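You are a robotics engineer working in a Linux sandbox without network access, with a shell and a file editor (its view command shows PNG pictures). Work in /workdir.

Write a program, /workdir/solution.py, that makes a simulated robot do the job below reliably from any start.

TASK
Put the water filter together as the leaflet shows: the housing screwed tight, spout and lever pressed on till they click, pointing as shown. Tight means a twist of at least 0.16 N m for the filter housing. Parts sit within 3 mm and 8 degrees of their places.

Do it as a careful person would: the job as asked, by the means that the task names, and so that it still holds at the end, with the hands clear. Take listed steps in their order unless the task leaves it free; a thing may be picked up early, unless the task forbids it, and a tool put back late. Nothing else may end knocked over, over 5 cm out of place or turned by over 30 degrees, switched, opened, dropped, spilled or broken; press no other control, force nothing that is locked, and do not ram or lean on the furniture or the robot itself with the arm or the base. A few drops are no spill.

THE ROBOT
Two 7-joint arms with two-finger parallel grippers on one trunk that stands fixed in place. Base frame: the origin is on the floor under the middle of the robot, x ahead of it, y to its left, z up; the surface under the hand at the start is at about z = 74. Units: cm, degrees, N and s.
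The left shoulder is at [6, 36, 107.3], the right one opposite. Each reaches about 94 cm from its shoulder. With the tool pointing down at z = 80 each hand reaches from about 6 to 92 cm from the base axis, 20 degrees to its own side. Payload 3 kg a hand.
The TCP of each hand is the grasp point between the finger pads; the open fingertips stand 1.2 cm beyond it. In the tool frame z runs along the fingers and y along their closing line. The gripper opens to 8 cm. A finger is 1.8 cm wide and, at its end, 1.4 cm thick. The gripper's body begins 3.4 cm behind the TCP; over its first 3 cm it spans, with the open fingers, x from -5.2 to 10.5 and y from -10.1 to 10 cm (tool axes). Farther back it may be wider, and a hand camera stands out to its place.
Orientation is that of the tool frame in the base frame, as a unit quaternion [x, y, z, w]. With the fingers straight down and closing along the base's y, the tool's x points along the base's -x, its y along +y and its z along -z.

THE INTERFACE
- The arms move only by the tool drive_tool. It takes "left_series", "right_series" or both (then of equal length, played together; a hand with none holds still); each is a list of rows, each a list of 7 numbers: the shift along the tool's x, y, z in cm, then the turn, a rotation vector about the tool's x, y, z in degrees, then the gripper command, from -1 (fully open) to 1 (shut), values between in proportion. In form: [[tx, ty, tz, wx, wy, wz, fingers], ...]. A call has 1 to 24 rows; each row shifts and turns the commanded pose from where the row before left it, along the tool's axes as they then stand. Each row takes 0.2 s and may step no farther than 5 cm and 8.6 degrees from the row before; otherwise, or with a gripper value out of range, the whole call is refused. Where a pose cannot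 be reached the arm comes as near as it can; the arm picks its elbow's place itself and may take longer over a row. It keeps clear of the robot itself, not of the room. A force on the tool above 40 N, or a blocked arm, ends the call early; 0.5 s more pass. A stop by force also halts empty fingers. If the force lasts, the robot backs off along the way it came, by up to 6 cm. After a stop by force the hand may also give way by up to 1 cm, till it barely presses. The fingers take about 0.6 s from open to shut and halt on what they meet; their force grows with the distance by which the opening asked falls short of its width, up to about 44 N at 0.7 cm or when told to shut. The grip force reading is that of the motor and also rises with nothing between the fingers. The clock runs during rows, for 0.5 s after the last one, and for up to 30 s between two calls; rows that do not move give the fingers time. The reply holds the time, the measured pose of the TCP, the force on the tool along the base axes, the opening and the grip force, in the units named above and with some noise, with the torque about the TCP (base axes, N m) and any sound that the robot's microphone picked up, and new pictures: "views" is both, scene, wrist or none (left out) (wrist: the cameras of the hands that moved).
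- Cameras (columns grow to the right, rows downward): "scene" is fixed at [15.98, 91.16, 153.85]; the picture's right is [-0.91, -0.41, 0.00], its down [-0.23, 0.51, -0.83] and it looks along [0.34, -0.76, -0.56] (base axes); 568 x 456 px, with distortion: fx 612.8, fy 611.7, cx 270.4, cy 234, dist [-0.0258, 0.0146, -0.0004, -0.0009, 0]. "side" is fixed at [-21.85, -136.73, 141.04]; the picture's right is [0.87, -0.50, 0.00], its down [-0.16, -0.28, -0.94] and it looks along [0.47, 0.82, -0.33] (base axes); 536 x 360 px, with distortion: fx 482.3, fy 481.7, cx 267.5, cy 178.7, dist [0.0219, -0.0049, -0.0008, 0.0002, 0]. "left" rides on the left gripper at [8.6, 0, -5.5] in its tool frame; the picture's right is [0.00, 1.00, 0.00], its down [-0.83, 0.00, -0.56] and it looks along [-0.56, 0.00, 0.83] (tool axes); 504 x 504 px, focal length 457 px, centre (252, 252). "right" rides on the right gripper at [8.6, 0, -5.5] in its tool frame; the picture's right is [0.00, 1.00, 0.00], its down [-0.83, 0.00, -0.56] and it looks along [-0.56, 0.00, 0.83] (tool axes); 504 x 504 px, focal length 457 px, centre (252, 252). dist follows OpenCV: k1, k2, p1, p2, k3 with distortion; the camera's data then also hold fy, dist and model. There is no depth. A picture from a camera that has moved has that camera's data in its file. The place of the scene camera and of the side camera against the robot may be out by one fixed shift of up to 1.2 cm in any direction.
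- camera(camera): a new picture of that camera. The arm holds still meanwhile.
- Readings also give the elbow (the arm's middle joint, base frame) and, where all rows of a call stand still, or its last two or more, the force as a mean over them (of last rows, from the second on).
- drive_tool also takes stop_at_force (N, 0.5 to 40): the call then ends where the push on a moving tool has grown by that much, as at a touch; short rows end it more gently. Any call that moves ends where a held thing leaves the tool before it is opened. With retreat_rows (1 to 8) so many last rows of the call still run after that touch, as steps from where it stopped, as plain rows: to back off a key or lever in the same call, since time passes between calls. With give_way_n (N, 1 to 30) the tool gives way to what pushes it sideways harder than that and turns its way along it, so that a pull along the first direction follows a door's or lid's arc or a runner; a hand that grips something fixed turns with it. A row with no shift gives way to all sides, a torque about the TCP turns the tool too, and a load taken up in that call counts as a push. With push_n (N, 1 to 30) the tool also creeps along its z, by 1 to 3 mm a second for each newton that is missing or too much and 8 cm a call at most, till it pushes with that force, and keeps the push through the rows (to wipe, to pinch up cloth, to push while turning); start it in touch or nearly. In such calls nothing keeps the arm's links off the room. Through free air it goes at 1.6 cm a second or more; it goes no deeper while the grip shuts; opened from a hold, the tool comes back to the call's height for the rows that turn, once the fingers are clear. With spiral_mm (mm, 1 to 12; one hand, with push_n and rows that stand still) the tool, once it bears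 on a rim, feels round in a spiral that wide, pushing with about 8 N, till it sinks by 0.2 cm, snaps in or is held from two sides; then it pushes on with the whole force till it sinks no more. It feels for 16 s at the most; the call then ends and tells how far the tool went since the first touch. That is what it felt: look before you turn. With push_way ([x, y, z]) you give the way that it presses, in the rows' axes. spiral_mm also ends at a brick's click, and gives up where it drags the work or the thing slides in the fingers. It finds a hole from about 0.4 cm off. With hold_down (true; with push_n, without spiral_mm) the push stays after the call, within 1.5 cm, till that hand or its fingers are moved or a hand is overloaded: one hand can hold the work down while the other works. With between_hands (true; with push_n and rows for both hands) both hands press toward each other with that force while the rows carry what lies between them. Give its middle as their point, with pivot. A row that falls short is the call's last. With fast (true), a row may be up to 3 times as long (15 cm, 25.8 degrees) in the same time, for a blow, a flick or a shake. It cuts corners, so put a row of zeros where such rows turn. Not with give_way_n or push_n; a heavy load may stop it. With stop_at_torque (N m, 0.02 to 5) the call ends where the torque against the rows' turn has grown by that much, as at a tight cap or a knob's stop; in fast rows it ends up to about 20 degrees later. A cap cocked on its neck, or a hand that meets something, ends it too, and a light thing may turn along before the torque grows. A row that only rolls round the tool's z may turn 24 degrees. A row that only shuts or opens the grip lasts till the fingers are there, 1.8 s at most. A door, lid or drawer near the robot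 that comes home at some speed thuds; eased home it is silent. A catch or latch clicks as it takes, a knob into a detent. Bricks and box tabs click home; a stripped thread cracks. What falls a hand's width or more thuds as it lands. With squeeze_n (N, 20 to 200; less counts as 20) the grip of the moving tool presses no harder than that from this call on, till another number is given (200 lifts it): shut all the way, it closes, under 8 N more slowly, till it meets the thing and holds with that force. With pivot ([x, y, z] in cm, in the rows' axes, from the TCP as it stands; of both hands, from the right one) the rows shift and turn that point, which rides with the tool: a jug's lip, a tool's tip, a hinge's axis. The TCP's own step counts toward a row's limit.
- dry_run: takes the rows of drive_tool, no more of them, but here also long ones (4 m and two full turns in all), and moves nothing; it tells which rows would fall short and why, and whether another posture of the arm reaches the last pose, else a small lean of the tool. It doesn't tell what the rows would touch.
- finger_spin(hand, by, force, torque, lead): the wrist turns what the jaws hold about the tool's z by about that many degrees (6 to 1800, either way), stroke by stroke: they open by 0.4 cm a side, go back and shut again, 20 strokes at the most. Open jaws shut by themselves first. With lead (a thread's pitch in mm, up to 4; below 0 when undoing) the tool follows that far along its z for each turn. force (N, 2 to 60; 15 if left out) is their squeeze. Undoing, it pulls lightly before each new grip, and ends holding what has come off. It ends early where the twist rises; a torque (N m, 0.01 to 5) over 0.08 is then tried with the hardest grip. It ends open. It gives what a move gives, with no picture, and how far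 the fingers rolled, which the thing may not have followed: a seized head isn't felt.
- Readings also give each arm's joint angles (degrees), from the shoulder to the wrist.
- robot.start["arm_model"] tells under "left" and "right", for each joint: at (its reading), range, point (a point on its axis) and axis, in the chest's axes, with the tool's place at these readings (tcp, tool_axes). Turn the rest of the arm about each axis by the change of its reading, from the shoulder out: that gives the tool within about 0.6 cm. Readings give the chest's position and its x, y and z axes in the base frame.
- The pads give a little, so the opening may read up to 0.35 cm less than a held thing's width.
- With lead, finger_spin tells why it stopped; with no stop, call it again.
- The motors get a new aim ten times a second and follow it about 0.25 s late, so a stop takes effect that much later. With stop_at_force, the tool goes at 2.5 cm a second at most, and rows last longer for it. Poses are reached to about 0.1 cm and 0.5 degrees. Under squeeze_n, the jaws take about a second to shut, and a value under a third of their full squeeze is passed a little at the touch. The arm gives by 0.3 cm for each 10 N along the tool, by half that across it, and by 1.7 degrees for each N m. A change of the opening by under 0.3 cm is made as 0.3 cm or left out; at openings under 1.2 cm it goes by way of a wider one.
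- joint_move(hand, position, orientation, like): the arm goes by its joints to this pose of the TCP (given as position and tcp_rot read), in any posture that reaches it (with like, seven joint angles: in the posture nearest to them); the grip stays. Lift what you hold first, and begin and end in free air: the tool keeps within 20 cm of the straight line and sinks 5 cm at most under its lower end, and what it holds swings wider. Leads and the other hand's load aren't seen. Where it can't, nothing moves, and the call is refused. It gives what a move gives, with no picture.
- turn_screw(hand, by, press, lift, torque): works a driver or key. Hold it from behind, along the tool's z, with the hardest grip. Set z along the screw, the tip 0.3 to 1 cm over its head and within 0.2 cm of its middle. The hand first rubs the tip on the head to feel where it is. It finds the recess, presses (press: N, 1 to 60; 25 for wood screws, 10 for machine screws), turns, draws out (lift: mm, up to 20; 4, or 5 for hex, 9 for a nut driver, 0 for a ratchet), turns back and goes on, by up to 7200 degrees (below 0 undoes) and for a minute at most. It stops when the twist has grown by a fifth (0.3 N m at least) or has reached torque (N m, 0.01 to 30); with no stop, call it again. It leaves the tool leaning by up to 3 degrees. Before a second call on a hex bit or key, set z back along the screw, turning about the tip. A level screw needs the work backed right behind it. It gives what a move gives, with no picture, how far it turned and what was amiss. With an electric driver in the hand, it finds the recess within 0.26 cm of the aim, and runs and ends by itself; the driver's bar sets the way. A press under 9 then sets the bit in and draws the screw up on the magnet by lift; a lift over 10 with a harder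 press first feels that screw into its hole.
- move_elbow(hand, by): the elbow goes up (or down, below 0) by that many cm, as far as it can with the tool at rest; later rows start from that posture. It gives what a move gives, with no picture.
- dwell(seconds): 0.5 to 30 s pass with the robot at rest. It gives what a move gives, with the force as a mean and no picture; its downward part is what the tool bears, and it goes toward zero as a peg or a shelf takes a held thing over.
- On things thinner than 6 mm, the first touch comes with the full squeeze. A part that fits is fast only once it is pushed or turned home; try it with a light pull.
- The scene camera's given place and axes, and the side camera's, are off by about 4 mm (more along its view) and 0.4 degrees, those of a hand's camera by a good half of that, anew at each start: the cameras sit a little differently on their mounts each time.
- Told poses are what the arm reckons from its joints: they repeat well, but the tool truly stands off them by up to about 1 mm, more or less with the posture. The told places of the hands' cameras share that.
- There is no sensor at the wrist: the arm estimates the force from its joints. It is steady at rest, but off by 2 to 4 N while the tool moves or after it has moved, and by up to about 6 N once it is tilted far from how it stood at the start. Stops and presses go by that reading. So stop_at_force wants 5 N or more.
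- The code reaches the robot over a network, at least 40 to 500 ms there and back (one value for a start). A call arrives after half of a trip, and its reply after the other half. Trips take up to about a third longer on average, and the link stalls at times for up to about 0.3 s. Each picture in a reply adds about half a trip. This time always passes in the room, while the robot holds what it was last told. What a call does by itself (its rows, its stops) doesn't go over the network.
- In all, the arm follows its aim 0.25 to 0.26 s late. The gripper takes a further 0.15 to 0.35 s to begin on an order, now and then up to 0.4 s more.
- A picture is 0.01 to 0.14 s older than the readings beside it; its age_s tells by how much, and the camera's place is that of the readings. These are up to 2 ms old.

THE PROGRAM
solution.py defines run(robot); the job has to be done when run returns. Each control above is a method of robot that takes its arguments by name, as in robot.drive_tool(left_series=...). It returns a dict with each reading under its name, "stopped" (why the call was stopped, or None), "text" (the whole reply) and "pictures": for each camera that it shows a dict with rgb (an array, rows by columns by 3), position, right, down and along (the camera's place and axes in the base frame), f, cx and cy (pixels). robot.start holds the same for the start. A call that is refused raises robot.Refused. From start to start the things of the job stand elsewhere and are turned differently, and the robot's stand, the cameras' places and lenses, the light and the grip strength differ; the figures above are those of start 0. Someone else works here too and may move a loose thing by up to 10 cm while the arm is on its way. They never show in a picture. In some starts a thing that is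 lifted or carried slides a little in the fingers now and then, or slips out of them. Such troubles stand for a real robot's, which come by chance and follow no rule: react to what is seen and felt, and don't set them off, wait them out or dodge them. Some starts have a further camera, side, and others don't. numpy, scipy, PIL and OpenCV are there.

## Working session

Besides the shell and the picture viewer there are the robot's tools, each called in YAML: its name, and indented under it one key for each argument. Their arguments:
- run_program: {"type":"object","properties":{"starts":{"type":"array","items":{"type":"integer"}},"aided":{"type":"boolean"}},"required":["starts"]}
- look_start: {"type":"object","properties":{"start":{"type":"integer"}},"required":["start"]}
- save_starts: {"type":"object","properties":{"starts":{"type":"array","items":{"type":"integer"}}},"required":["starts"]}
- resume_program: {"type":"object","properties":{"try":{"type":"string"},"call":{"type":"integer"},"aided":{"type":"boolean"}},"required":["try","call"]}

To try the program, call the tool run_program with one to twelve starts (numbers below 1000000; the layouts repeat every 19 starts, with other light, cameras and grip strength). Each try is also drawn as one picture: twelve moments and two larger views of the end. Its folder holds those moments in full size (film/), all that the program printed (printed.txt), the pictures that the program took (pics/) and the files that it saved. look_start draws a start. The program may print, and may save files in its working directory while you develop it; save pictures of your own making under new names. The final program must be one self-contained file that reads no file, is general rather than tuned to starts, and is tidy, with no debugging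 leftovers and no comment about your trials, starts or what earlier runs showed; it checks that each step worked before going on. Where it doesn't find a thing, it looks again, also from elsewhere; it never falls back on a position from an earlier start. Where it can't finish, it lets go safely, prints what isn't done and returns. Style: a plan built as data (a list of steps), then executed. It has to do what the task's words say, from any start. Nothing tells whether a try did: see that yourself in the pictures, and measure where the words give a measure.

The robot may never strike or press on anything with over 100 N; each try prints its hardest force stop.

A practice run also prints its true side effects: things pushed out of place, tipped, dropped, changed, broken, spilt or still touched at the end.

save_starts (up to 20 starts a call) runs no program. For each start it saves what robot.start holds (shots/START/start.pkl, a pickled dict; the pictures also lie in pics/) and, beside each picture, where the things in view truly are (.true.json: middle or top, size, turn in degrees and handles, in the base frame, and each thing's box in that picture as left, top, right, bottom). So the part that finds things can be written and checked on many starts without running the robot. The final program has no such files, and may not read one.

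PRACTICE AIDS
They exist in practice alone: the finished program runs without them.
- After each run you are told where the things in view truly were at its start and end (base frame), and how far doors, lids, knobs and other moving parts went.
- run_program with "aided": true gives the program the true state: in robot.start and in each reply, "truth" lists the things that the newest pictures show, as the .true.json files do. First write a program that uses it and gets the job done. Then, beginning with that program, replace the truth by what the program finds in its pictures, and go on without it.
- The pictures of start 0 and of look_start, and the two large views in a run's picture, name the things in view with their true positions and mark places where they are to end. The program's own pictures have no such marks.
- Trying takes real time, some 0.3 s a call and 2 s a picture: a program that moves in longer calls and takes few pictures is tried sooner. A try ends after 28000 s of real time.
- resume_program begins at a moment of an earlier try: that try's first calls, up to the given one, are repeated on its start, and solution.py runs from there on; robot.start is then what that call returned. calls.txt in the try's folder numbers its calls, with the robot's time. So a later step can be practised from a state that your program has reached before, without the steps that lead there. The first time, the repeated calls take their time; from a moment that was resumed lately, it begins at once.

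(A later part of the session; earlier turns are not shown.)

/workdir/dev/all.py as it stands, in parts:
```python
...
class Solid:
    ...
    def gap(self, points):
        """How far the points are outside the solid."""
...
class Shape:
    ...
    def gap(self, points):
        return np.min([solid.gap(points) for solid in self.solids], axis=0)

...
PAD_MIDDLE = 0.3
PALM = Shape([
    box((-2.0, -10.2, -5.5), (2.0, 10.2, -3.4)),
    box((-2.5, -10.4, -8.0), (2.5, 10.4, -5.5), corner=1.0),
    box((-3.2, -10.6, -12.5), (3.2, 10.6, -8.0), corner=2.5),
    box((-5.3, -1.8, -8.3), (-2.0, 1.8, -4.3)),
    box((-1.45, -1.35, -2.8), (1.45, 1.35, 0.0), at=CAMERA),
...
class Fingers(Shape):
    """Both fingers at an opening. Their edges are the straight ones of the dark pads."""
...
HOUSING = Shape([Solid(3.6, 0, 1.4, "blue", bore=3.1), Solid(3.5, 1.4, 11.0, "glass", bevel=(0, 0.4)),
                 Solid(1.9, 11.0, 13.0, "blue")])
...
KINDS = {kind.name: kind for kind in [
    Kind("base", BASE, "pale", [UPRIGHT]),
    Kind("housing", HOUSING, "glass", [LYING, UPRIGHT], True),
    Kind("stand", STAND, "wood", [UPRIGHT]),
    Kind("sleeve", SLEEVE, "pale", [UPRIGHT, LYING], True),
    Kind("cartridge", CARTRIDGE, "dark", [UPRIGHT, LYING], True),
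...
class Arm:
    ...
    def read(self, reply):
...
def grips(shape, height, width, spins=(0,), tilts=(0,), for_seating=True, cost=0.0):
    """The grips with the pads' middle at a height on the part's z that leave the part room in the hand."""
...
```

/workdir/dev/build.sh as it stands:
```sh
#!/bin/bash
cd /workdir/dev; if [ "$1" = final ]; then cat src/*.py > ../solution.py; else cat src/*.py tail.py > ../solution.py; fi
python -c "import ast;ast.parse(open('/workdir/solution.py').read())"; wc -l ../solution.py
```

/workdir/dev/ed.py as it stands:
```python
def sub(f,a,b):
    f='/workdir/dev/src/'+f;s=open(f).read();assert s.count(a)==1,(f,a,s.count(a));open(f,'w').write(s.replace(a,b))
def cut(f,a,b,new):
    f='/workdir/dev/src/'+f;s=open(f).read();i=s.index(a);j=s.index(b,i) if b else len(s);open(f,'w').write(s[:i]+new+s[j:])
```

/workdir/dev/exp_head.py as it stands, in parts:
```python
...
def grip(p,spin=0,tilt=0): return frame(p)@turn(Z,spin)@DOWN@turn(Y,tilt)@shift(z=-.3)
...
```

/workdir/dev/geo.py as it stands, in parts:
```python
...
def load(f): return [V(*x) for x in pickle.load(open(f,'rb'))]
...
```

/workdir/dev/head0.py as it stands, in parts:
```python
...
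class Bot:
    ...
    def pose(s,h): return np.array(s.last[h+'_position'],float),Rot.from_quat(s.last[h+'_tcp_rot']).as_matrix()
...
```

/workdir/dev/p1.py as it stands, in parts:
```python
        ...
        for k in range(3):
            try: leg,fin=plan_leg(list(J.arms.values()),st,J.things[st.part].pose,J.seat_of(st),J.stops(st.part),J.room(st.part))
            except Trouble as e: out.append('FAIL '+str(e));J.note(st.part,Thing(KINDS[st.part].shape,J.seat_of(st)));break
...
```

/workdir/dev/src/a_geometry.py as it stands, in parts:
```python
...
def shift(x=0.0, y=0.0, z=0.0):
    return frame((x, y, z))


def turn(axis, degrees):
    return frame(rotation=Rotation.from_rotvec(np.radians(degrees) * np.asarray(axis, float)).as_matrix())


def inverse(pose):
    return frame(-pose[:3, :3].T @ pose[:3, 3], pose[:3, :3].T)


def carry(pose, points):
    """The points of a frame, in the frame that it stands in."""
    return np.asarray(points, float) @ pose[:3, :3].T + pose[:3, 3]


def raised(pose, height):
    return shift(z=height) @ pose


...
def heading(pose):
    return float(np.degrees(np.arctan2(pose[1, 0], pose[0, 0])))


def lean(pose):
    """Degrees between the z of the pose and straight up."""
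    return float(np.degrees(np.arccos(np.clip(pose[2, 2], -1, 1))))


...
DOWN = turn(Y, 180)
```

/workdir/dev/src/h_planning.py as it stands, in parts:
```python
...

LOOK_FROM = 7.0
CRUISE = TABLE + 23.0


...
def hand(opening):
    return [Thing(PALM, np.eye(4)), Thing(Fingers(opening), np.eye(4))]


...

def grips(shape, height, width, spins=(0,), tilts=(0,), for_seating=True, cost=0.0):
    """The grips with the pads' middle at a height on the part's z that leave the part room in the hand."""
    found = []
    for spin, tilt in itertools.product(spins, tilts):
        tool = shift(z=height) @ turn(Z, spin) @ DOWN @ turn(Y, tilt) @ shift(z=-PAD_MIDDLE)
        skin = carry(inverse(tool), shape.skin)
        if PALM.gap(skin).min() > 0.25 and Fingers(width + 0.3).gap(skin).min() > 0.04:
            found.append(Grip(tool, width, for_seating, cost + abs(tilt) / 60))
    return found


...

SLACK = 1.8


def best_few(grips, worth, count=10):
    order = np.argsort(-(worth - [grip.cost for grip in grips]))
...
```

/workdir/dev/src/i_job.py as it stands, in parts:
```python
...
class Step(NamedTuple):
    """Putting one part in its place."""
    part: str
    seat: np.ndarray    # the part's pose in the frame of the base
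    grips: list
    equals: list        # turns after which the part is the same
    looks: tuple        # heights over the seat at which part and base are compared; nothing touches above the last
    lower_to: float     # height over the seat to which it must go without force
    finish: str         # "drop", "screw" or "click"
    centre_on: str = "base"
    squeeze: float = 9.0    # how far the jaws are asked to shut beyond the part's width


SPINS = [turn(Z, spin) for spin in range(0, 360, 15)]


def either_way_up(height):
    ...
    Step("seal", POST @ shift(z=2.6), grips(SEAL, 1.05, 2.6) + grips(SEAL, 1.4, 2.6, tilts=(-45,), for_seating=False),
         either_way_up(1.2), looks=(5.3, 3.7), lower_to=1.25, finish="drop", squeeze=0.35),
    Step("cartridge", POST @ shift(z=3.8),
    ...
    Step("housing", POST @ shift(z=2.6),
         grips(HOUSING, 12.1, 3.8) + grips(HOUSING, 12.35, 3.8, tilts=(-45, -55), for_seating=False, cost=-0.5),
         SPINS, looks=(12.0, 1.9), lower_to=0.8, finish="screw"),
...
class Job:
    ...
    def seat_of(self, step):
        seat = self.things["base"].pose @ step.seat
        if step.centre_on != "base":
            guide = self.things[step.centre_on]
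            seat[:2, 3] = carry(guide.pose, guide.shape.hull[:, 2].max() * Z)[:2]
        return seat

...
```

```bash
cd /workdir/dev && sed -n 318,350p src/i_job.py; grep -A0 -E "^==|filter housing|water filter base|leaflet" list.txt | grep -v '^--' | cut -c1-95 | head -60; ls ../runs | tail -20
```

```text
    def check_seat(self, step, view):
        name = step.part
        self.see_base(view, [], 0.5 if step.finish == "screw" else 0.15)
        seat = self.seat_of(step)
        score, thing = Search([view], []).judge(Thing(KINDS[name].shape, seat), np.array([0.08, 0.08, 0.25, 0.5, 0.5, 3.0]))
        self.note(name, thing)
        self.seated.append(name)

    def do(self, step):
        for _ in range(8):
            for name in ("base", step.part):
                if name in self.unsure:
                    self.look_for(name)
            leg, to_seat = plan_leg(list(self.arms.values()), step, self.things[step.part].pose, self.seat_of(step),
                                    self.stops(step.part), self.room(step.part))
            if self.take(step, leg):
                if to_seat:
                    return self.seat(step, leg)
                self.set_down(step, leg)
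        raise Trouble("too many tries")


def run(robot):
    job = Job(robot)
    job.survey()
    for step in PLAN:
        job.do(step)
    for arm in job.arms.values():
        job.use(arm)
== 0 [65.71, 16.07, 99.87] [50.8, -33.09, 99.15] scene [ 15.98  91.16 153.85] ['scene', 'right'
    water filter base        [65.0, -3.1, 76.9] [16.8, 12.4, 5.8] -177.0 0 [74.0, 79.8] 
    filter housing           [69.0, -21.6, 77.6] [7.2, 7.2, 13.0] 28.0 90 [74.0, 81.2] 
    leaflet                  [88.7, -6.1, 87.3] [42.0, 19.3, 26.5] -97.0 0 [74.0, 100.5] 
== 1 [65.02, 21.03, 103.29] [49.46, -27.95, 109.37] scene [  5.2  -61.61 143.66] ['scene', 'rig
    water filter base        [53.6, 5.1, 76.9] [16.8, 12.4, 5.8] -115.0 0 [74.0, 79.8] 
    filter housing           [32.8, 0.0, 77.6] [7.2, 7.2, 13.0] 42.0 90 [74.0, 81.2] 
    leaflet                  [76.7, -8.2, 87.3] [42.0, 19.3, 26.5] -88.0 0 [74.0, 100.5] 
== 2 [49.09, 16.2, 99.2] [47.49, -23.82, 106.3] scene [ 24.55 -93.85 156.23] ['scene', 'right',
    water filter base        [69.7, 3.2, 76.9] [16.8, 12.4, 5.8] -103.0 0 [74.0, 79.8] 
    filter housing           [50.8, -1.7, 77.6] [7.2, 7.2, 13.0] 40.0 90 [74.0, 81.2] 
== 3 [50.58, 35.89, 108.94] [54.52, -17.82, 100.6] scene [ -4.88  95.64 150.72] ['scene', 'righ
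    water filter base        [53.5, 11.3, 76.9] [16.8, 12.4, 5.8] 80.0 0 [74.0, 79.8] 
    filter housing           [55.6, -12.8, 77.6] [7.2, 7.2, 13.0] -127.0 90 [74.0, 81.2] 
    leaflet                  [82.7, 7.0, 87.3] [42.0, 19.3, 26.5] -93.0 0 [74.0, 100.5] 
== 4 [48.71, 16.38, 100.04] [48.67, -30.83, 103.91] scene [ 81.87 -56.04 152.69] ['scene', 'rig
    water filter base        [66.1, 0.2, 76.9] [16.8, 12.4, 5.8] 83.0 0 [74.0, 79.8] 
    filter housing           [72.2, -20.0, 77.6] [7.2, 7.2, 13.0] -78.0 90 [74.0, 81.2] 
== 5 [50.41, 17.11, 107.72] [60.59, -34.02, 107.22] scene [ 28.21 -61.65 151.61] ['scene', 'rig
    water filter base        [55.6, -5.0, 76.9] [16.8, 12.4, 5.8] -76.0 0 [74.0, 79.8] 
    filter housing           [37.8, 7.3, 77.6] [7.2, 7.2, 13.0] -90.0 90 [74.0, 81.2] 
    leaflet                  [76.8, -9.3, 87.3] [42.0, 19.3, 26.5] -95.0 0 [74.0, 100.5] 
== 6 [61.49, 15.03, 107.53] [49.64, -30.19, 107.78] scene [ 43.49  68.83 135.68] ['scene', 'rig
    water filter base        [67.5, -3.3, 76.9] [16.8, 12.4, 5.8] -130.0 0 [74.0, 79.8] 
    filter housing           [71.3, -22.5, 77.6] [7.2, 7.2, 13.0] 109.0 90 [74.0, 81.2] 
    leaflet                  [92.3, 2.7, 87.3] [42.0, 19.3, 26.5] -92.0 0 [74.0, 100.5] 
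== 7 [60.06, 14.41, 104.84] [52.98, -30.78, 100.93] scene [ -1.99 -74.71 136.69] ['scene', 'rig
    water filter base        [48.0, -8.4, 76.9] [16.8, 12.4, 5.8] 13.0 0 [74.0, 79.8] 
    filter housing           [59.2, -28.7, 77.6] [7.2, 7.2, 13.0] 44.0 90 [74.0, 81.2] 
    leaflet                  [80.8, -7.5, 87.3] [42.0, 19.3, 26.5] -90.0 0 [74.0, 100.5] 
== 8 [42.35, 29.76, 105.72] [48.03, -6.66, 100.99] scene [ 25.54 -63.78 132.07] ['scene', 'righ
    water filter base        [50.4, 17.1, 76.9] [16.8, 12.4, 5.8] -176.0 0 [74.0, 79.8] 
    filter housing           [57.9, -16.6, 77.6] [7.2, 7.2, 13.0] 160.0 90 [74.0, 81.2] 
    leaflet                  [81.8, 8.8, 87.3] [42.0, 19.3, 26.5] -86.0 0 [74.0, 100.5] 
== 9 [61.91, 25.23, 105.19] [47.53, -28.16, 103.96] scene [ 34.23  77.44 132.34] ['scene', 'rig
    water filter base        [53.9, 7.4, 76.9] [16.8, 12.4, 5.8] 10.0 0 [74.0, 79.8] 
    filter housing           [46.7, -9.9, 77.6] [7.2, 7.2, 13.0] 84.0 90 [74.0, 81.2] 
    leaflet                  [77.6, 11.5, 87.3] [42.0, 19.3, 26.5] -92.0 0 [74.0, 100.5] 
== 10 [52.0, 23.17, 106.26] [47.92, -23.23, 99.41] scene [ 22.23  57.34 148.24] ['scene', 'righ
    water filter base        [60.8, 3.9, 76.9] [16.8, 12.4, 5.8] 140.0 0 [74.0, 79.8] 
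    filter housing           [59.7, -25.9, 77.6] [7.2, 7.2, 13.0] -1.0 90 [74.0, 81.2] 
== 11 [57.52, 17.5, 109.4] [58.83, -37.22, 106.16] scene [ 25.99 -76.1  133.14] ['scene', 'righ
    water filter base        [51.3, -9.8, 76.9] [16.8, 12.4, 5.8] 6.0 0 [74.0, 79.8] 
    filter housing           [51.1, 10.2, 77.6] [7.2, 7.2, 13.0] -89.0 90 [74.0, 81.2] 
    leaflet                  [76.2, 2.5, 87.3] [42.0, 19.3, 26.5] -87.0 0 [74.0, 100.5] 
== 12 [54.86, 13.84, 108.01] [55.92, -25.85, 109.47] scene [ 10.31 -63.76 140.16] ['scene', 'ri
    water filter base        [57.4, 2.3, 76.9] [16.8, 12.4, 5.8] 2.0 0 [74.0, 79.8] 
    filter housing           [61.4, -16.0, 77.6] [7.2, 7.2, 13.0] -112.0 90 [74.0, 81.2] 
    leaflet                  [82.0, -6.8, 87.3] [42.0, 19.3, 26.5] -83.0 0 [74.0, 100.5] 
== 13 [45.72, 32.54, 103.08] [49.82, -15.92, 108.59] scene [ 13.54 -93.89 157.5 ] ['scene', 'ri
    water filter base        [55.9, 1.2, 76.9] [16.8, 12.4, 5.8] 85.0 0 [74.0, 79.8] 
    filter housing           [64.1, -19.8, 77.6] [7.2, 7.2, 13.0] -93.0 90 [74.0, 81.2] 
== 14 [67.43, 12.12, 102.42] [46.06, -33.94, 104.28] scene [ -8.14  32.62 149.5 ] ['scene', 'ri
    water filter base        [52.4, -8.3, 76.9] [16.8, 12.4, 5.8] -97.0 0 [74.0, 79.8] 
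    filter housing           [48.0, -30.0, 77.6] [7.2, 7.2, 13.0] -88.0 90 [74.0, 81.2] 
    leaflet                  [75.5, -5.3, 87.3] [42.0, 19.3, 26.5] -83.0 0 [74.0, 100.5] 
== 15 [49.91, 21.97, 103.22] [52.66, -23.53, 98.71] scene [ 90.76  35.69 156.11] ['scene', 'rig
    water filter base        [63.6, -2.1, 76.9] [16.8, 12.4, 5.8] 180.0 0 [74.0, 79.8] 
    filter housing           [41.2, 8.8, 77.6] [7.2, 7.2, 13.0] 135.0 90 [74.0, 81.2] 
== 16 [54.98, 22.99, 104.96] [64.11, -24.35, 100.03] scene [ 19.3   90.61 170.46] ['scene', 'ri
009_start1
010_start1
011_start1
012_start1
013_start1
014_start1
015_start1
016_start1
017_start38
017_start39
017_start40
017_start41
017_start42
017_start43
017_start44
017_start45
017_start46
017_start47
017_start48
017_start49
```

```bash
cd /workdir/dev && python - <<'E'
from ed import *
sub('i_job.py','''    squeeze: float = 9.0    # how far the jaws are asked to shut beyond the part's width
''','''    squeeze: float = 9.0    # how far the jaws are asked to shut beyond the part's width

    @property
    def let_go_at(self):
        return self.lower_to if self.finish == "drop" else 0.0
''')
sub('i_job.py','lower_to=1.25','lower_to=1.45')
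sub('i_job.py','grips(HOUSING, 12.35, 3.8, tilts=(-45, -55), for_seating=False, cost=-0.5)','grips(HOUSING, 12.35, 3.8, tilts=(-45, -55, -65, -78, -90, 45, 55, 65, 78, 90), for_seating=False, cost=-0.5)')
sub('i_job.py','step, self.things[step.part].pose, self.seat_of(step),','step, self.things[step.part].pose, raised(self.seat_of(step), step.let_go_at),')
s=open('p1.py').read().replace("J.things[st.part].pose,J.seat_of(st),","J.things[st.part].pose,raised(J.seat_of(st),st.let_go_at),");open('p1.py','w').write(s)
E
python - <<'E'
exec(open('/workdir/dev/lib.py').read())
for h in (12.1,12.2,12.35,12.5,12.6):
  for t in (-45,-55,-65,-78,-90,45,55,65,78,90):
    r=[]
    for d in (0,0.3):
        tool = shift(z=h) @ DOWN @ turn(Y, t) @ shift(z=-PAD_MIDDLE-d)
        skin = carry(inverse(tool), HOUSING.skin)
        r+=[PALM.gap(skin).min(),Fingers(4.1).gap(skin).min()]
    print(h,t,np.round(r,2))
E
```

```text
12.1 -45 [ 1.72 -0.12  2.02  0.09]
12.1 -55 [ 1.63 -0.02  1.93  0.03]
12.1 -65 [ 1.11 -0.02  1.39  0.1 ]
12.1 -78 [0.52 0.05 0.82 0.11]
12.1 -90 [0.22 0.05 0.52 0.05]
12.1 45 [ 1.74 -0.12  2.04  0.09]
12.1 55 [ 1.65 -0.02  1.95  0.03]
12.1 65 [ 1.11 -0.02  1.39  0.1 ]
12.1 78 [0.52 0.05 0.82 0.11]
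12.1 90 [0.22 0.05 0.52 0.05]
12.2 -45 [ 1.79 -0.05  2.09  0.16]
12.2 -55 [1.68 0.04 1.98 0.12]
12.2 -65 [1.19 0.06 1.46 0.16]
12.2 -78 [0.55 0.15 0.85 0.16]
12.2 -90 [0.22 0.15 0.52 0.15]
12.2 45 [ 1.81 -0.05  2.11  0.16]
12.2 55 [1.71 0.04 2.01 0.12]
12.2 65 [1.19 0.06 1.46 0.16]
12.2 78 [0.55 0.15 0.85 0.16]
12.2 90 [0.22 0.15 0.52 0.15]
12.35 -45 [1.9  0.08 2.2  0.16]
12.35 -55 [1.77 0.13 2.07 0.16]
12.35 -65 [1.31 0.16 1.58 0.16]
12.35 -78 [0.58 0.16 0.88 0.16]
12.35 -90 [0.22 0.16 0.52 0.16]
12.35 45 [1.92 0.08 2.22 0.16]
12.35 55 [1.79 0.13 2.09 0.16]
12.35 65 [1.31 0.16 1.58 0.16]
12.35 78 [0.58 0.16 0.88 0.16]
12.35 90 [0.22 0.16 0.52 0.16]
12.5 -45 [2.   0.16 2.3  0.16]
12.5 -55 [1.86 0.16 2.16 0.16]
12.5 -65 [1.44 0.16 1.7  0.16]
12.5 -78 [0.64 0.16 0.93 0.16]
12.5 -90 [0.22 0.16 0.52 0.16]
12.5 45 [2.02 0.16 2.32 0.16]
12.5 55 [1.88 0.16 2.18 0.16]
12.5 65 [1.44 0.16 1.7  0.16]
12.5 78 [0.64 0.16 0.93 0.16]
12.5 90 [0.22 0.16 0.52 0.16]
12.6 -45 [2.07 0.16 2.37 0.16]
12.6 -55 [1.91 0.16 2.21 0.16]
12.6 -65 [1.53 0.16 1.78 0.16]
12.6 -78 [0.69 0.16 0.97 0.16]
12.6 -90 [0.22 0.16 0.52 0.16]
12.6 45 [2.09 0.16 2.39 0.16]
12.6 55 [1.94 0.16 2.24 0.16]
12.6 65 [1.53 0.16 1.78 0.16]
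12.6 78 [0.69 0.16 0.97 0.16]
12.6 90 [0.22 0.16 0.52 0.16]
```

```bash
cd /workdir/dev && python - <<'E'
from ed import *
sub('h_planning.py','def grips(shape, height, width, spins=(0,), tilts=(0,), for_seating=True, cost=0.0):\n    """The grips with the pads\' middle at a height on the part\'s z that leave the part room in the hand."""',
'def grips(shape, height, width, spins=(0,), tilts=(0,), for_seating=True, cost=0.0, depth=PAD_MIDDLE):\n    """The grips at a height on the part\'s z, `depth` beyond the TCP, that leave the part room in the hand."""')
sub('h_planning.py','shift(z=-PAD_MIDDLE)\n        skin','shift(z=-depth)\n        skin')
sub('i_job.py','grips(HOUSING, 12.35, 3.8, tilts=(-45, -55, -65, -78, -90, 45, 55, 65, 78, 90), for_seating=False, cost=-0.5)','grips(HOUSING, 12.3, 3.8, tilts=(-45, -55, -65, -78, -90, 45, 55, 65, 78, 90), for_seating=False, depth=0.5)')
sub('h_planning.py','SLACK = 1.8\n\n\n','')
sub('h_planning.py','LOOK_FROM = 7.0\n','LOOK_FROM = 7.0\nSLACK = 1.8\n')
E
python p1.py 0 19
```

```text
import 0.9467599391937256 [2, 3, 3, 1, 11, 20, 240]
0 4 seal l3.9 9r z9 | cart r6.2 9r z8 | slee r6.0 12r z13 | stop l5.1 13r z14 | hous> r4.1 31r z10 | hous r6.2 11r z15 | spou l5.7 18r z7 | leve r5.0 7r z7 3.9
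1 8 seal r5.0 10r z9 | cart r6.2 10r z8 | slee l6.0 9r z13 | stop r5.1 12r z14 | hous> l5.0 36r z11 | hous l6.2 11r z15 | spou l6.0 10r z7 | leve r4.8 20r z9 8.6
2 0 seal l5.0 8r z9 | cart r6.1 11r z10 | slee r6.0 9r z13 | stop r5.0 13r z14 | hous> r4.8 29r z11 | hous l6.2 11r z15 | spou l6.0 10r z7 | leve l4.8 20r z15 7.1
3 8 seal l4.6 11r z13 | cart r6.2 8r z8 | slee l6.0 9r z13 | stop l5.1 9r z14 | hous> r4.2 32r z10 | hous r6.2 10r z15 | spou l5.7 28r z15 | leve l4.9 14r z17 7.0
4 0 seal r5.0 8r z9 | cart r6.2 10r z8 | slee l6.0 11r z13 | stop l5.1 11r z14 | hous> r5.0 31r z11 | hous r6.2 9r z15 | spou l5.7 27r z15 | leve l4.6 20r z17 4.9
5 8 seal l5.0 10r z9 | cart l6.1 12r z8 | slee r6.0 13r z13 | stop r5.1 9r z14 | hous> l5.1 18r z11 | hous r6.2 10r z15 | spou l6.1 8r z7 | leve r4.5 20r z17 5.5
6 8 seal r5.0 10r z9 | cart l6.1 9r z8 | slee l5.9 11r z13 | stop l5.1 11r z14 | hous> r4.9 17r z11 | hous r6.2 12r z15 | spou l5.2 8r z7 | leve r4.8 17r z7 4.0
7 8 seal r4.9 9r z9 | cart l5.6 13r z8 | slee l6.0 9r z13 | stop l5.1 8r z14 | hous> r5.0 23r z11 | hous r6.2 11r z15 | spou r6.0 13r z7 | leve r3.7 32r z17 5.7
8 8 seal l5.0 7r z9 | cart l6.2 9r z8 | slee r6.0 9r z13 | stop l5.1 14r z14 | hous> r4.3 24r z10 | hous r6.1 14r z15 | spou l5.7 16r z7 | leve> r6.0 15r z12 | leve r4.5 23r z17 7.0
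9 8 seal r5.0 8r z9 | cart r6.2 8r z8 | slee r6.0 12r z13 | stop r4.8 11r z14 | hous> r4.3 25r z10 | hous l6.2 11r z15 | spou l5.9 23r z17 | leve r4.7 29r z17 5.3
10 4 seal l5.0 8r z9 | cart l6.2 10r z8 | slee r6.0 10r z13 | stop r5.1 9r z14 | hous> r4.6 29r z11 | hous r6.1 14r z15 | spou l5.0 20r z7 | leve l4.8 12r z17 4.3
11 8 seal r5.0 11r z9 | cart l6.1 12r z10 | slee r6.0 13r z13 | stop r5.1 11r z14 | hous> l4.9 19r z11 | hous l6.1 12r z15 | spou r6.1 11r z7 | leve l4.6 29r z17 5.2
12 8 seal r5.0 7r z9 | cart l6.2 6r z8 | slee l6.0 11r z13 | stop r4.7 14r z14 | hous> r5.0 41r z11 | hous r6.2 9r z15 | spou l5.9 22r z13 | leve r4.5 39r z17 8.0
13 4 seal r5.0 11r z9 | cart l6.1 12r z8 | slee l6.0 11r z13 | stop r5.1 9r z14 | hous> r5.0 18r z11 | hous r6.2 9r z15 | spou r5.6 25r z7 | leve l4.2 13r z17 6.7
14 8 seal l5.0 7r z9 | cart r6.1 11r z10 | slee r6.0 8r z13 | stop r5.1 10r z14 | hous> r5.0 36r z11 | hous r6.2 11r z15 | spou l6.1 9r z7 | leve> r6.1 9r z2 | leve l4.1 20r z17 7.7
15 4 seal l4.9 12r z11 | cart r6.2 9r z8 | slee l6.0 10r z13 | stop l5.1 12r z14 | hous> r5.2 18r z11 | hous r6.2 11r z15 | spou l5.9 14r z7 | leve l4.4 14r z7 5.9
16 8 seal r5.0 10r z9 | cart l6.2 9r z8 | slee l6.0 11r z13 | stop l5.1 10r z14 | hous> r4.4 22r z10 | hous r6.2 10r z15 | spou l5.4 30r z15 | leve l4.8 12r z17 4.7
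17 8 seal r4.4 10r z11 | cart l6.2 7r z8 | slee r6.0 8r z13 | stop r5.1 9r z14 | hous> r5.0 27r z11 | hous r6.2 12r z15 | spou l6.1 8r z7 | leve l4.5 38r z17 5.8
18 4 seal l4.9 12r z9 | cart l6.2 10r z8 | slee r6.0 11r z13 | stop r5.0 12r z14 | hous> l5.0 28r z11 | hous r6.2 11r z15 | spou l6.0 19r z17 | leve r4.7 29r z17 6.8
```

```bash
cd /workdir/dev && cat > tail.py <<'E'


# ---- development logging
import pickle, time, traceback
np.set_printoptions(precision=2, suppress=True, linewidth=200)
_LOG, _NOTES, _ST = [], [], {'t': 0, 'truth': {}}
_CEN={'seal':('rubber seal',(0,0,.6)),'cartridge':('carbon cartridge',(0,0,3.65)),'sleeve':('pleated sleeve',(0,0,4.2)),'stopper':('cartridge stopper',(0,0,1.3)),'housing':('filter housing',(0,0,6.5)),'spout':('filter spout',(2.45,0,5.87)),'lever':('filter lever',(0,-1.05,.9)),'base':('water filter base',(0,.9,2.9)),'stand':('spout stand',(0,0,1.35))}
def _say(*a): _NOTES.append(f"{len(_LOG)-1:3d} {_ST['t']:6.1f} "+' '.join(str(x) for x in a))
def _err(name, thing):
    t=_ST['truth'].get(_CEN[name][0]); c=carry(thing.pose,_CEN[name][1]); s=f"{name} {c} h{heading(thing.pose):.1f} l{lean(thing.pose):.1f}"
    return s+(f" ERR {c-t['centre']} true yaw {t['yaw']} tilt {t['tilt']}" if t else '')
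class _Proxy:
    def __init__(s, robot): s._r = robot; s.start = robot.start; s.Refused = robot.Refused; _LOG.append(('start', {}, dict(robot.start)))
    def __getattr__(s, name):
        def call(**kw):
            try: o = getattr(s._r, name)(**kw)
            except s.Refused as e: _LOG.append((name, kw, str(e))); _say('REFUSED',name,e); raise
            _LOG.append((name, kw, dict(o))); _ST['t']=o.get('time_s',_ST['t'])
            if name=='camera': _ST['truth']={t['name']:t for t in o.get('truth') or [] if 'centre' in t}
            h='left' if 'left_series' in kw or kw.get('hand')=='left' else 'right'
            if o.get('stopped') or o.get('heard') or 'push_n' in kw: _say('   *',name,{k:v for k,v in kw.items() if 'series' not in k and k not in('position','like','orientation')},'|',str(o.get('stopped'))[:110],'| heard',o.get('heard'),'z',o[h+'_position'][2],'F',o[h+'_contact_force'],'T',o[h+'_wrist_torque'],'w',o[h+'_width'],'j7',o[h+'_joint angles'][6])
            return o
        return call
def _wrap(cls,name,after=None,before=None):
    f=getattr(cls,name)
    def g(*a,**k):
        if before: before(*a,**k)
        try: r=f(*a,**k)
        except Trouble as e:
            if not getattr(e,'said',0): _say('TROUBLE in',name,e); e.said=1
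            raise
        if after: after(r,*a,**k)
        return r
    setattr(cls,name,g)
_fit=fit
def fit(*a,**k):
    r=_fit(*a,**k); _ST['sup']=r[1]; return r
_wrap(Search,'judge',lambda r,*a,**k:_ST.update(score=r[0]))
_wrap(Job,'note',lambda r,j,n,t:_say('  note',_err(n,t),f"sup {_ST.get('sup',0):.2f} score {_ST.get('score',0):.2f}"))
_wrap(Job,'see_load',lambda r,j,arm,*a:_say('  load',_err(next(n for n,k in KINDS.items() if k.shape is arm.load.shape),arm.held),f"sup {r:.2f} w {arm.width} inhand {arm.load.pose[:3,3]}"))
_wrap(Job,'take',lambda r,j,s,leg:_say('took',r,'w',leg.arm.width),lambda j,s,leg:_say('TAKE',s.part,leg.arm.side,'tilt',round(lean(leg.grip.tool@DOWN)),'worth',round(leg.worth,1)))
for _n in 'survey look_for set_down seat screw click check_seat'.split(): _wrap(Job,_n,None,lambda *a,_n=_n,**k:_say(_n.upper()))
_wrap(Job,'do')
_run = run
def run(robot):
    try: _run(_Proxy(robot))
    except Exception: print(traceback.format_exc()[-400:]); _say(traceback.format_exc())
    finally: pickle.dump(_LOG, open('log.pkl', 'wb')); open('notes.txt','w').write('\n'.join(_NOTES)+'\n')
E
./build.sh
```

```text
1398 ../solution.py
```

run_program:
  starts: [57,58,59]
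  aided: true

```text
start 57: the program ran to its end; ended at 241 s after 155 calls; force stops 0; side effects: none; picture: runs/018_start57/film.png
truly, at the start (base frame, cm): water filter base middle [65.0, -3.1, 76.9], turned -177.0 degrees; rubber seal middle [57.9, -19.3, 74.6], turned 9.0 degrees; carbon cartridge middle [52.9, 12.5, 77.6], turned 59.0 degrees; pleated sleeve middle [53.6, 21.9, 78.2], turned 71.0 degrees; cartridge stopper middle [40.0, -17.3, 75.3], turned -10.0 degrees; filter housing middle [69.0, -21.6, 77.6], turned 28.0 degrees; filter spout middle [50.9, -25.1, 81.1], turned -60.0 degrees; filter lever middle [48.4, -2.5, 74.9], turned -171.0 degrees; spout stand middle [48.6, -21.0, 75.3], turned -60.0 degrees; upper tier middle [62.5, -45.0, 75.6], turned -180.0 degrees; divider middle [46.5, -47.9, 77.0], turned -180.0 degrees; sesame brittle packet middle [53.5, 36.8, 75.3], turned -2.0 degrees; divider middle [46.5, -52.1, 77.0], turned -180.0 degrees; divider rack middle [46.5, -50.0, 75.1], turned -90.0 degrees; inner lid middle [62.5, -54.5, 74.9], turned -180.0 degrees; teal mailer right inner wall middle [48.5, 46.9, 74.1], turned to 0.0 degrees (shut 90.0, open 0.0)
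truly, at the end (base frame, cm): water filter base middle [65.0, -3.1, 76.9], turned -177.0 degrees; rubber seal middle [68.2, -2.0, 77.2], turned 33.0 degrees; carbon cartridge middle [68.2, -2.0, 81.4], turned 33.0 degrees; pleated sleeve middle [68.2, -2.1, 80.8], turned 58.0 degrees; cartridge stopper middle [68.2, -2.0, 85.5], turned 38.0 degrees; filter housing middle [67.3, -22.5, 80.5], turned -34.0 degrees; filter spout middle [50.9, -25.1, 81.1], turned -60.0 degrees; filter lever middle [48.4, -2.5, 74.9], turned -171.0 degrees; spout stand middle [48.6, -21.0, 75.3], turned -60.0 degrees; upper tier middle [62.5, -45.0, 75.6], turned -180.0 degrees; leaflet middle [88.7, -6.1, 87.3], turned -97.0 degrees; teal mailer right front ear middle [40.6, 53.4, 74.1], turned to -0.0 degrees (shut 90.0, open 0.0); teal mailer right outer wall middle [48.5, 52.8, 74.1], turned to -0.0 degrees (shut 90.0, open 0.0); teal mailer right wall top middle [48.5, 49.8, 74.1], turned to 0.0 degrees (shut 90.0, open 0.0); teal mailer right inner wall middle [48.5, 46.9, 74.1], turned to 0.0 degrees (shut 90.0, open 0.0); divider middle [46.5, -47.9, 77.0], turned -180.0 degrees
truly, parts that move: teal mailer right inner wall turns from 90 (shut) to 0 (open) degrees: 0 at the start, 0 to 0 on the way, 0 at the end; teal mailer right front ear turns from 90 (shut) to 0 (open) degrees: -0 at the start, -0 to -0 on the way, -0 at the end; teal mailer right outer wall turns from 90 (shut) to 0 (open) degrees: -0 at the start, -0 to -0 on the way, -0 at the end; teal mailer right wall top turns from 90 (shut) to 0 (open) degrees: 0 at the start, 0 to 0 on the way, 0 at the end; teal mailer front wall turns from 90 (shut) to 0 (open) degrees: 0 at the start, 0 to 0 on the way, 0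 at the end; teal mailer right back ear turns from 90 (shut) to 0 (open) degrees: 0 at the start, 0 to 0 on the way, 0 at the end; teal mailer right lid wing turns from 90 (shut) to 0 (open) degrees: 0 at the start, 0 to 0 on the way, 0 at the end
~~~~~~~~~~^^^^^^^^^^^^^^^^^^^^^^^^^^^^^^^^^^^^^^^^^^^^^^^
  File "solution.py", line 1148, in swing
    start, end, joints = way_by_joints(arm, goal, self.room())
                         ~~~~~~~~~~~~~^^^^^^^^^^^^^^^^^^^^^^^^
  File "solution.py", line 884, in way_by_joints
    raise Trouble(f"there is no free way for the {arm.side} arm")
<run_path>.Trouble: there is no free way for the right arm

start 58: the program ran to its end; ended at 332 s after 182 calls; force stops 0; side effects: none; picture: runs/018_start58/film.png
truly, at the start (base frame, cm): water filter base middle [53.6, 5.1, 76.9], turned -115.0 degrees; rubber seal middle [37.3, 25.8, 74.6], turned -2.0 degrees; carbon cartridge middle [28.8, 12.6, 77.6], turned 120.0 degrees; pleated sleeve middle [55.8, 27.7, 78.2], turned -58.0 degrees; cartridge stopper middle [51.5, -22.8, 75.3], turned 180.0 degrees; filter housing middle [32.8, 0.0, 77.6], turned 42.0 degrees; filter spout middle [37.2, -26.1, 81.1], turned -89.0 degrees; filter lever middle [38.1, 19.1, 74.9], turned 124.0 degrees; spout stand middle [37.1, -21.4, 75.3], turned -89.0 degrees; upper tier middle [52.5, -40.0, 75.6], turned -180.0 degrees; sesame brittle packet middle [43.5, 41.8, 75.3], turned -2.0 degrees; divider middle [36.5, -42.9, 77.0], turned -180.0 degrees; leaflet middle [76.7, -8.2, 87.3], turned -88.0 degrees; divider middle [36.5, -47.1, 77.0], turned -180.0 degrees; divider rack middle [36.5, -45.0, 75.1], turned -90.0 degrees; inner lid middle [52.5, -49.5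, 74.9], turned -180.0 degrees
truly, at the end (base frame, cm): water filter base middle [53.6, 5.1, 76.9], turned -115.0 degrees; rubber seal middle [54.1, 8.4, 77.2], turned -42.0 degrees; carbon cartridge middle [54.2, 8.4, 81.4], turned 110.0 degrees; pleated sleeve middle [54.2, 8.5, 80.8], turned -68.0 degrees; cartridge stopper middle [54.2, 8.5, 85.5], turned -130.0 degrees; filter housing middle [34.7, -2.9, 80.5], turned 75.0 degrees; filter spout middle [37.2, -26.1, 81.1], turned -89.0 degrees; filter lever middle [38.1, 19.1, 74.9], turned 124.0 degrees; spout stand middle [37.1, -21.4, 75.3], turned -89.0 degrees; divider middle [36.5, -47.1, 77.0], turned -180.0 degrees; divider middle [36.5, -42.9, 77.0], turned -180.0 degrees; divider rack middle [36.5, -45.0, 75.1], turned -90.0 degrees; omelette cup middle [37.5, -69.5, 76.1], turned -99.0 degrees; inner lid middle [52.5, -49.5, 74.9], turned -180.0 degrees; rice tier middle [49.5, -65.0, 76.1], turned -90.0 degrees; upper tier middle [52.5, -40.0, 75.6], turned -180.0 degrees
truly, parts that move: teal mailer right inner wall turns from 90 (shut) to 0 (open) degrees: 0 at the start, 0 to 0 on the way, 0 at the end; teal mailer right wall top turns from 90 (shut) to 0 (open) degrees: 0 at the start, 0 to 0 on the way, 0 at the end; teal mailer right outer wall turns from 90 (shut) to 0 (open) degrees: -0 at the start, -0 to -0 on the way, -0 at the end; teal mailer right front ear turns from 90 (shut) to 0 (open) degrees: -0 at the start, -0 to -0 on the way, -0 at the end; teal mailer right back ear turns from 90 (shut) to 0 (open) degrees: 0 at the start, 0 to 0 on the way, 0 at the end; teal mailer right lid wing turns from 90 (shut) to 0 (open) degrees: 0 at the start, 0 to 0 on the way, 0 at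 the end
Traceback (most recent call last):
  File "solution.py", line 1396, in run
    try: _run(_Proxy(robot))
         ~~~~^^^^^^^^^^^^^^^
  File "solution.py", line 1348, in run
    job.do(step)
    ~~~~~~^^^^^^
  File "solution.py", line 1378, in g
    try: r=f(*a,**k)
           ~^^^^^^^^
  File "solution.py", line 1341, in do
    raise Trouble("too many tries")
<run_path>.Trouble: too many tries

start 59: the program ran to its end; ended at 194 s after 118 calls; force stops 0; side effects: none; picture: runs/018_start59/film.png
truly, at the start (base frame, cm): water filter base middle [69.7, 3.2, 76.9], turned -103.0 degrees; rubber seal middle [63.3, -12.3, 74.6], turned 93.0 degrees; carbon cartridge middle [43.8, 18.8, 77.6], turned 153.0 degrees; pleated sleeve middle [55.4, 17.8, 78.2], turned 6.0 degrees; cartridge stopper middle [62.0, -25.0, 75.3], turned 39.0 degrees; filter housing middle [50.8, -1.7, 77.6], turned 40.0 degrees; filter spout middle [49.3, -25.0, 81.1], turned -74.0 degrees; filter lever middle [56.4, 24.9, 74.9], turned 0.0 degrees; divider middle [51.5, -42.9, 77.0], turned -180.0 degrees; divider middle [51.5, -47.1, 77.0], turned -180.0 degrees; upper tier middle [67.5, -40.0, 75.6], turned -180.0 degrees; divider rack middle [51.5, -45.0, 75.1], turned -90.0 degrees; spout stand middle [48.0, -20.5, 75.3], turned -74.0 degrees; inner lid middle [67.5, -49.5, 74.9], turned -180.0 degrees; sesame brittle packet middle [58.5, 41.8, 75.3], turned -2.0 degrees; leaflet middle [89.2, -0.5, 87.3], turned -89.0 degrees
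truly, at the end (base frame, cm): water filter base middle [69.7, 3.2, 76.9], turned -103.0 degrees; rubber seal middle [69.5, 6.7, 77.2], turned 122.0 degrees; carbon cartridge middle [69.5, 6.7, 81.4], turned 156.0 degrees; pleated sleeve middle [69.6, 6.7, 80.8], turned -22.0 degrees; cartridge stopper middle [69.6, 6.7, 85.5], turned 71.0 degrees; filter housing middle [46.9, -2.9, 80.5], turned -45.0 degrees; filter spout middle [49.3, -25.0, 81.1], turned -74.0 degrees; filter lever middle [56.4, 24.9, 74.9], turned 0.0 degrees; spout stand middle [48.0, -20.5, 75.3], turned -74.0 degrees; teal mailer right front ear middle [45.6, 58.4, 74.1], turned to -0.0 degrees (shut 90.0, open 0.0); teal mailer right inner wall middle [53.5, 51.9, 74.1], turned to 0.0 degrees (shut 90.0, open 0.0); teal mailer right outer wall middle [53.5, 57.8, 74.1], turned to -0.0 degrees (shut 90.0, open 0.0); teal mailer front wall middle [45.5, 69.0, 74.1], turned to 0.0 degrees (shut 90.0, open 0.0); sesame brittle packet middle [58.5, 41.8, 75.3], turned -2.0 degrees; teal mailer middle [53.5, 69.0, 74.1], turned -90.0 degrees; teal mailer right back ear middle [61.4, 58.4, 74.1], turned to 0.0 degrees (shut 90.0, open 0.0)
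truly, parts that move: teal mailer right front ear turns from 90 (shut) to 0 (open) degrees: -0 at the start, -0 to -0 on the way, -0 at the end; teal mailer right inner wall turns from 90 (shut) to 0 (open) degrees: 0 at the start, 0 to 0 on the way, 0 at the end; teal mailer right outer wall turns from 90 (shut) to 0 (open) degrees: -0 at the start, -0 to -0 on the way, -0 at the end; teal mailer front wall turns from 90 (shut) to 0 (open) degrees: 0 at the start, 0 to 0 on the way, 0 at the end; teal mailer right back ear turns from 90 (shut) to 0 (open) degrees: 0 at the start, 0 to 0 on the way, 0 at the end; teal mailer left front ear turns from 90 (shut) to 0 (open) degrees: -0 at the start, -0 to -0 on the way, -0 at the end
wing(other, other.park)
    ~~~~~~~~~~^^^^^^^^^^^^^^^^^^^
  File "solution.py", line 1148, in swing
    start, end, joints = way_by_joints(arm, goal, self.room())
                         ~~~~~~~~~~~~~^^^^^^^^^^^^^^^^^^^^^^^^
  File "solution.py", line 884, in way_by_joints
    raise Trouble(f"there is no free way for the {arm.side} arm")
<run_path>.Trouble: there is no free way for the right arm
```

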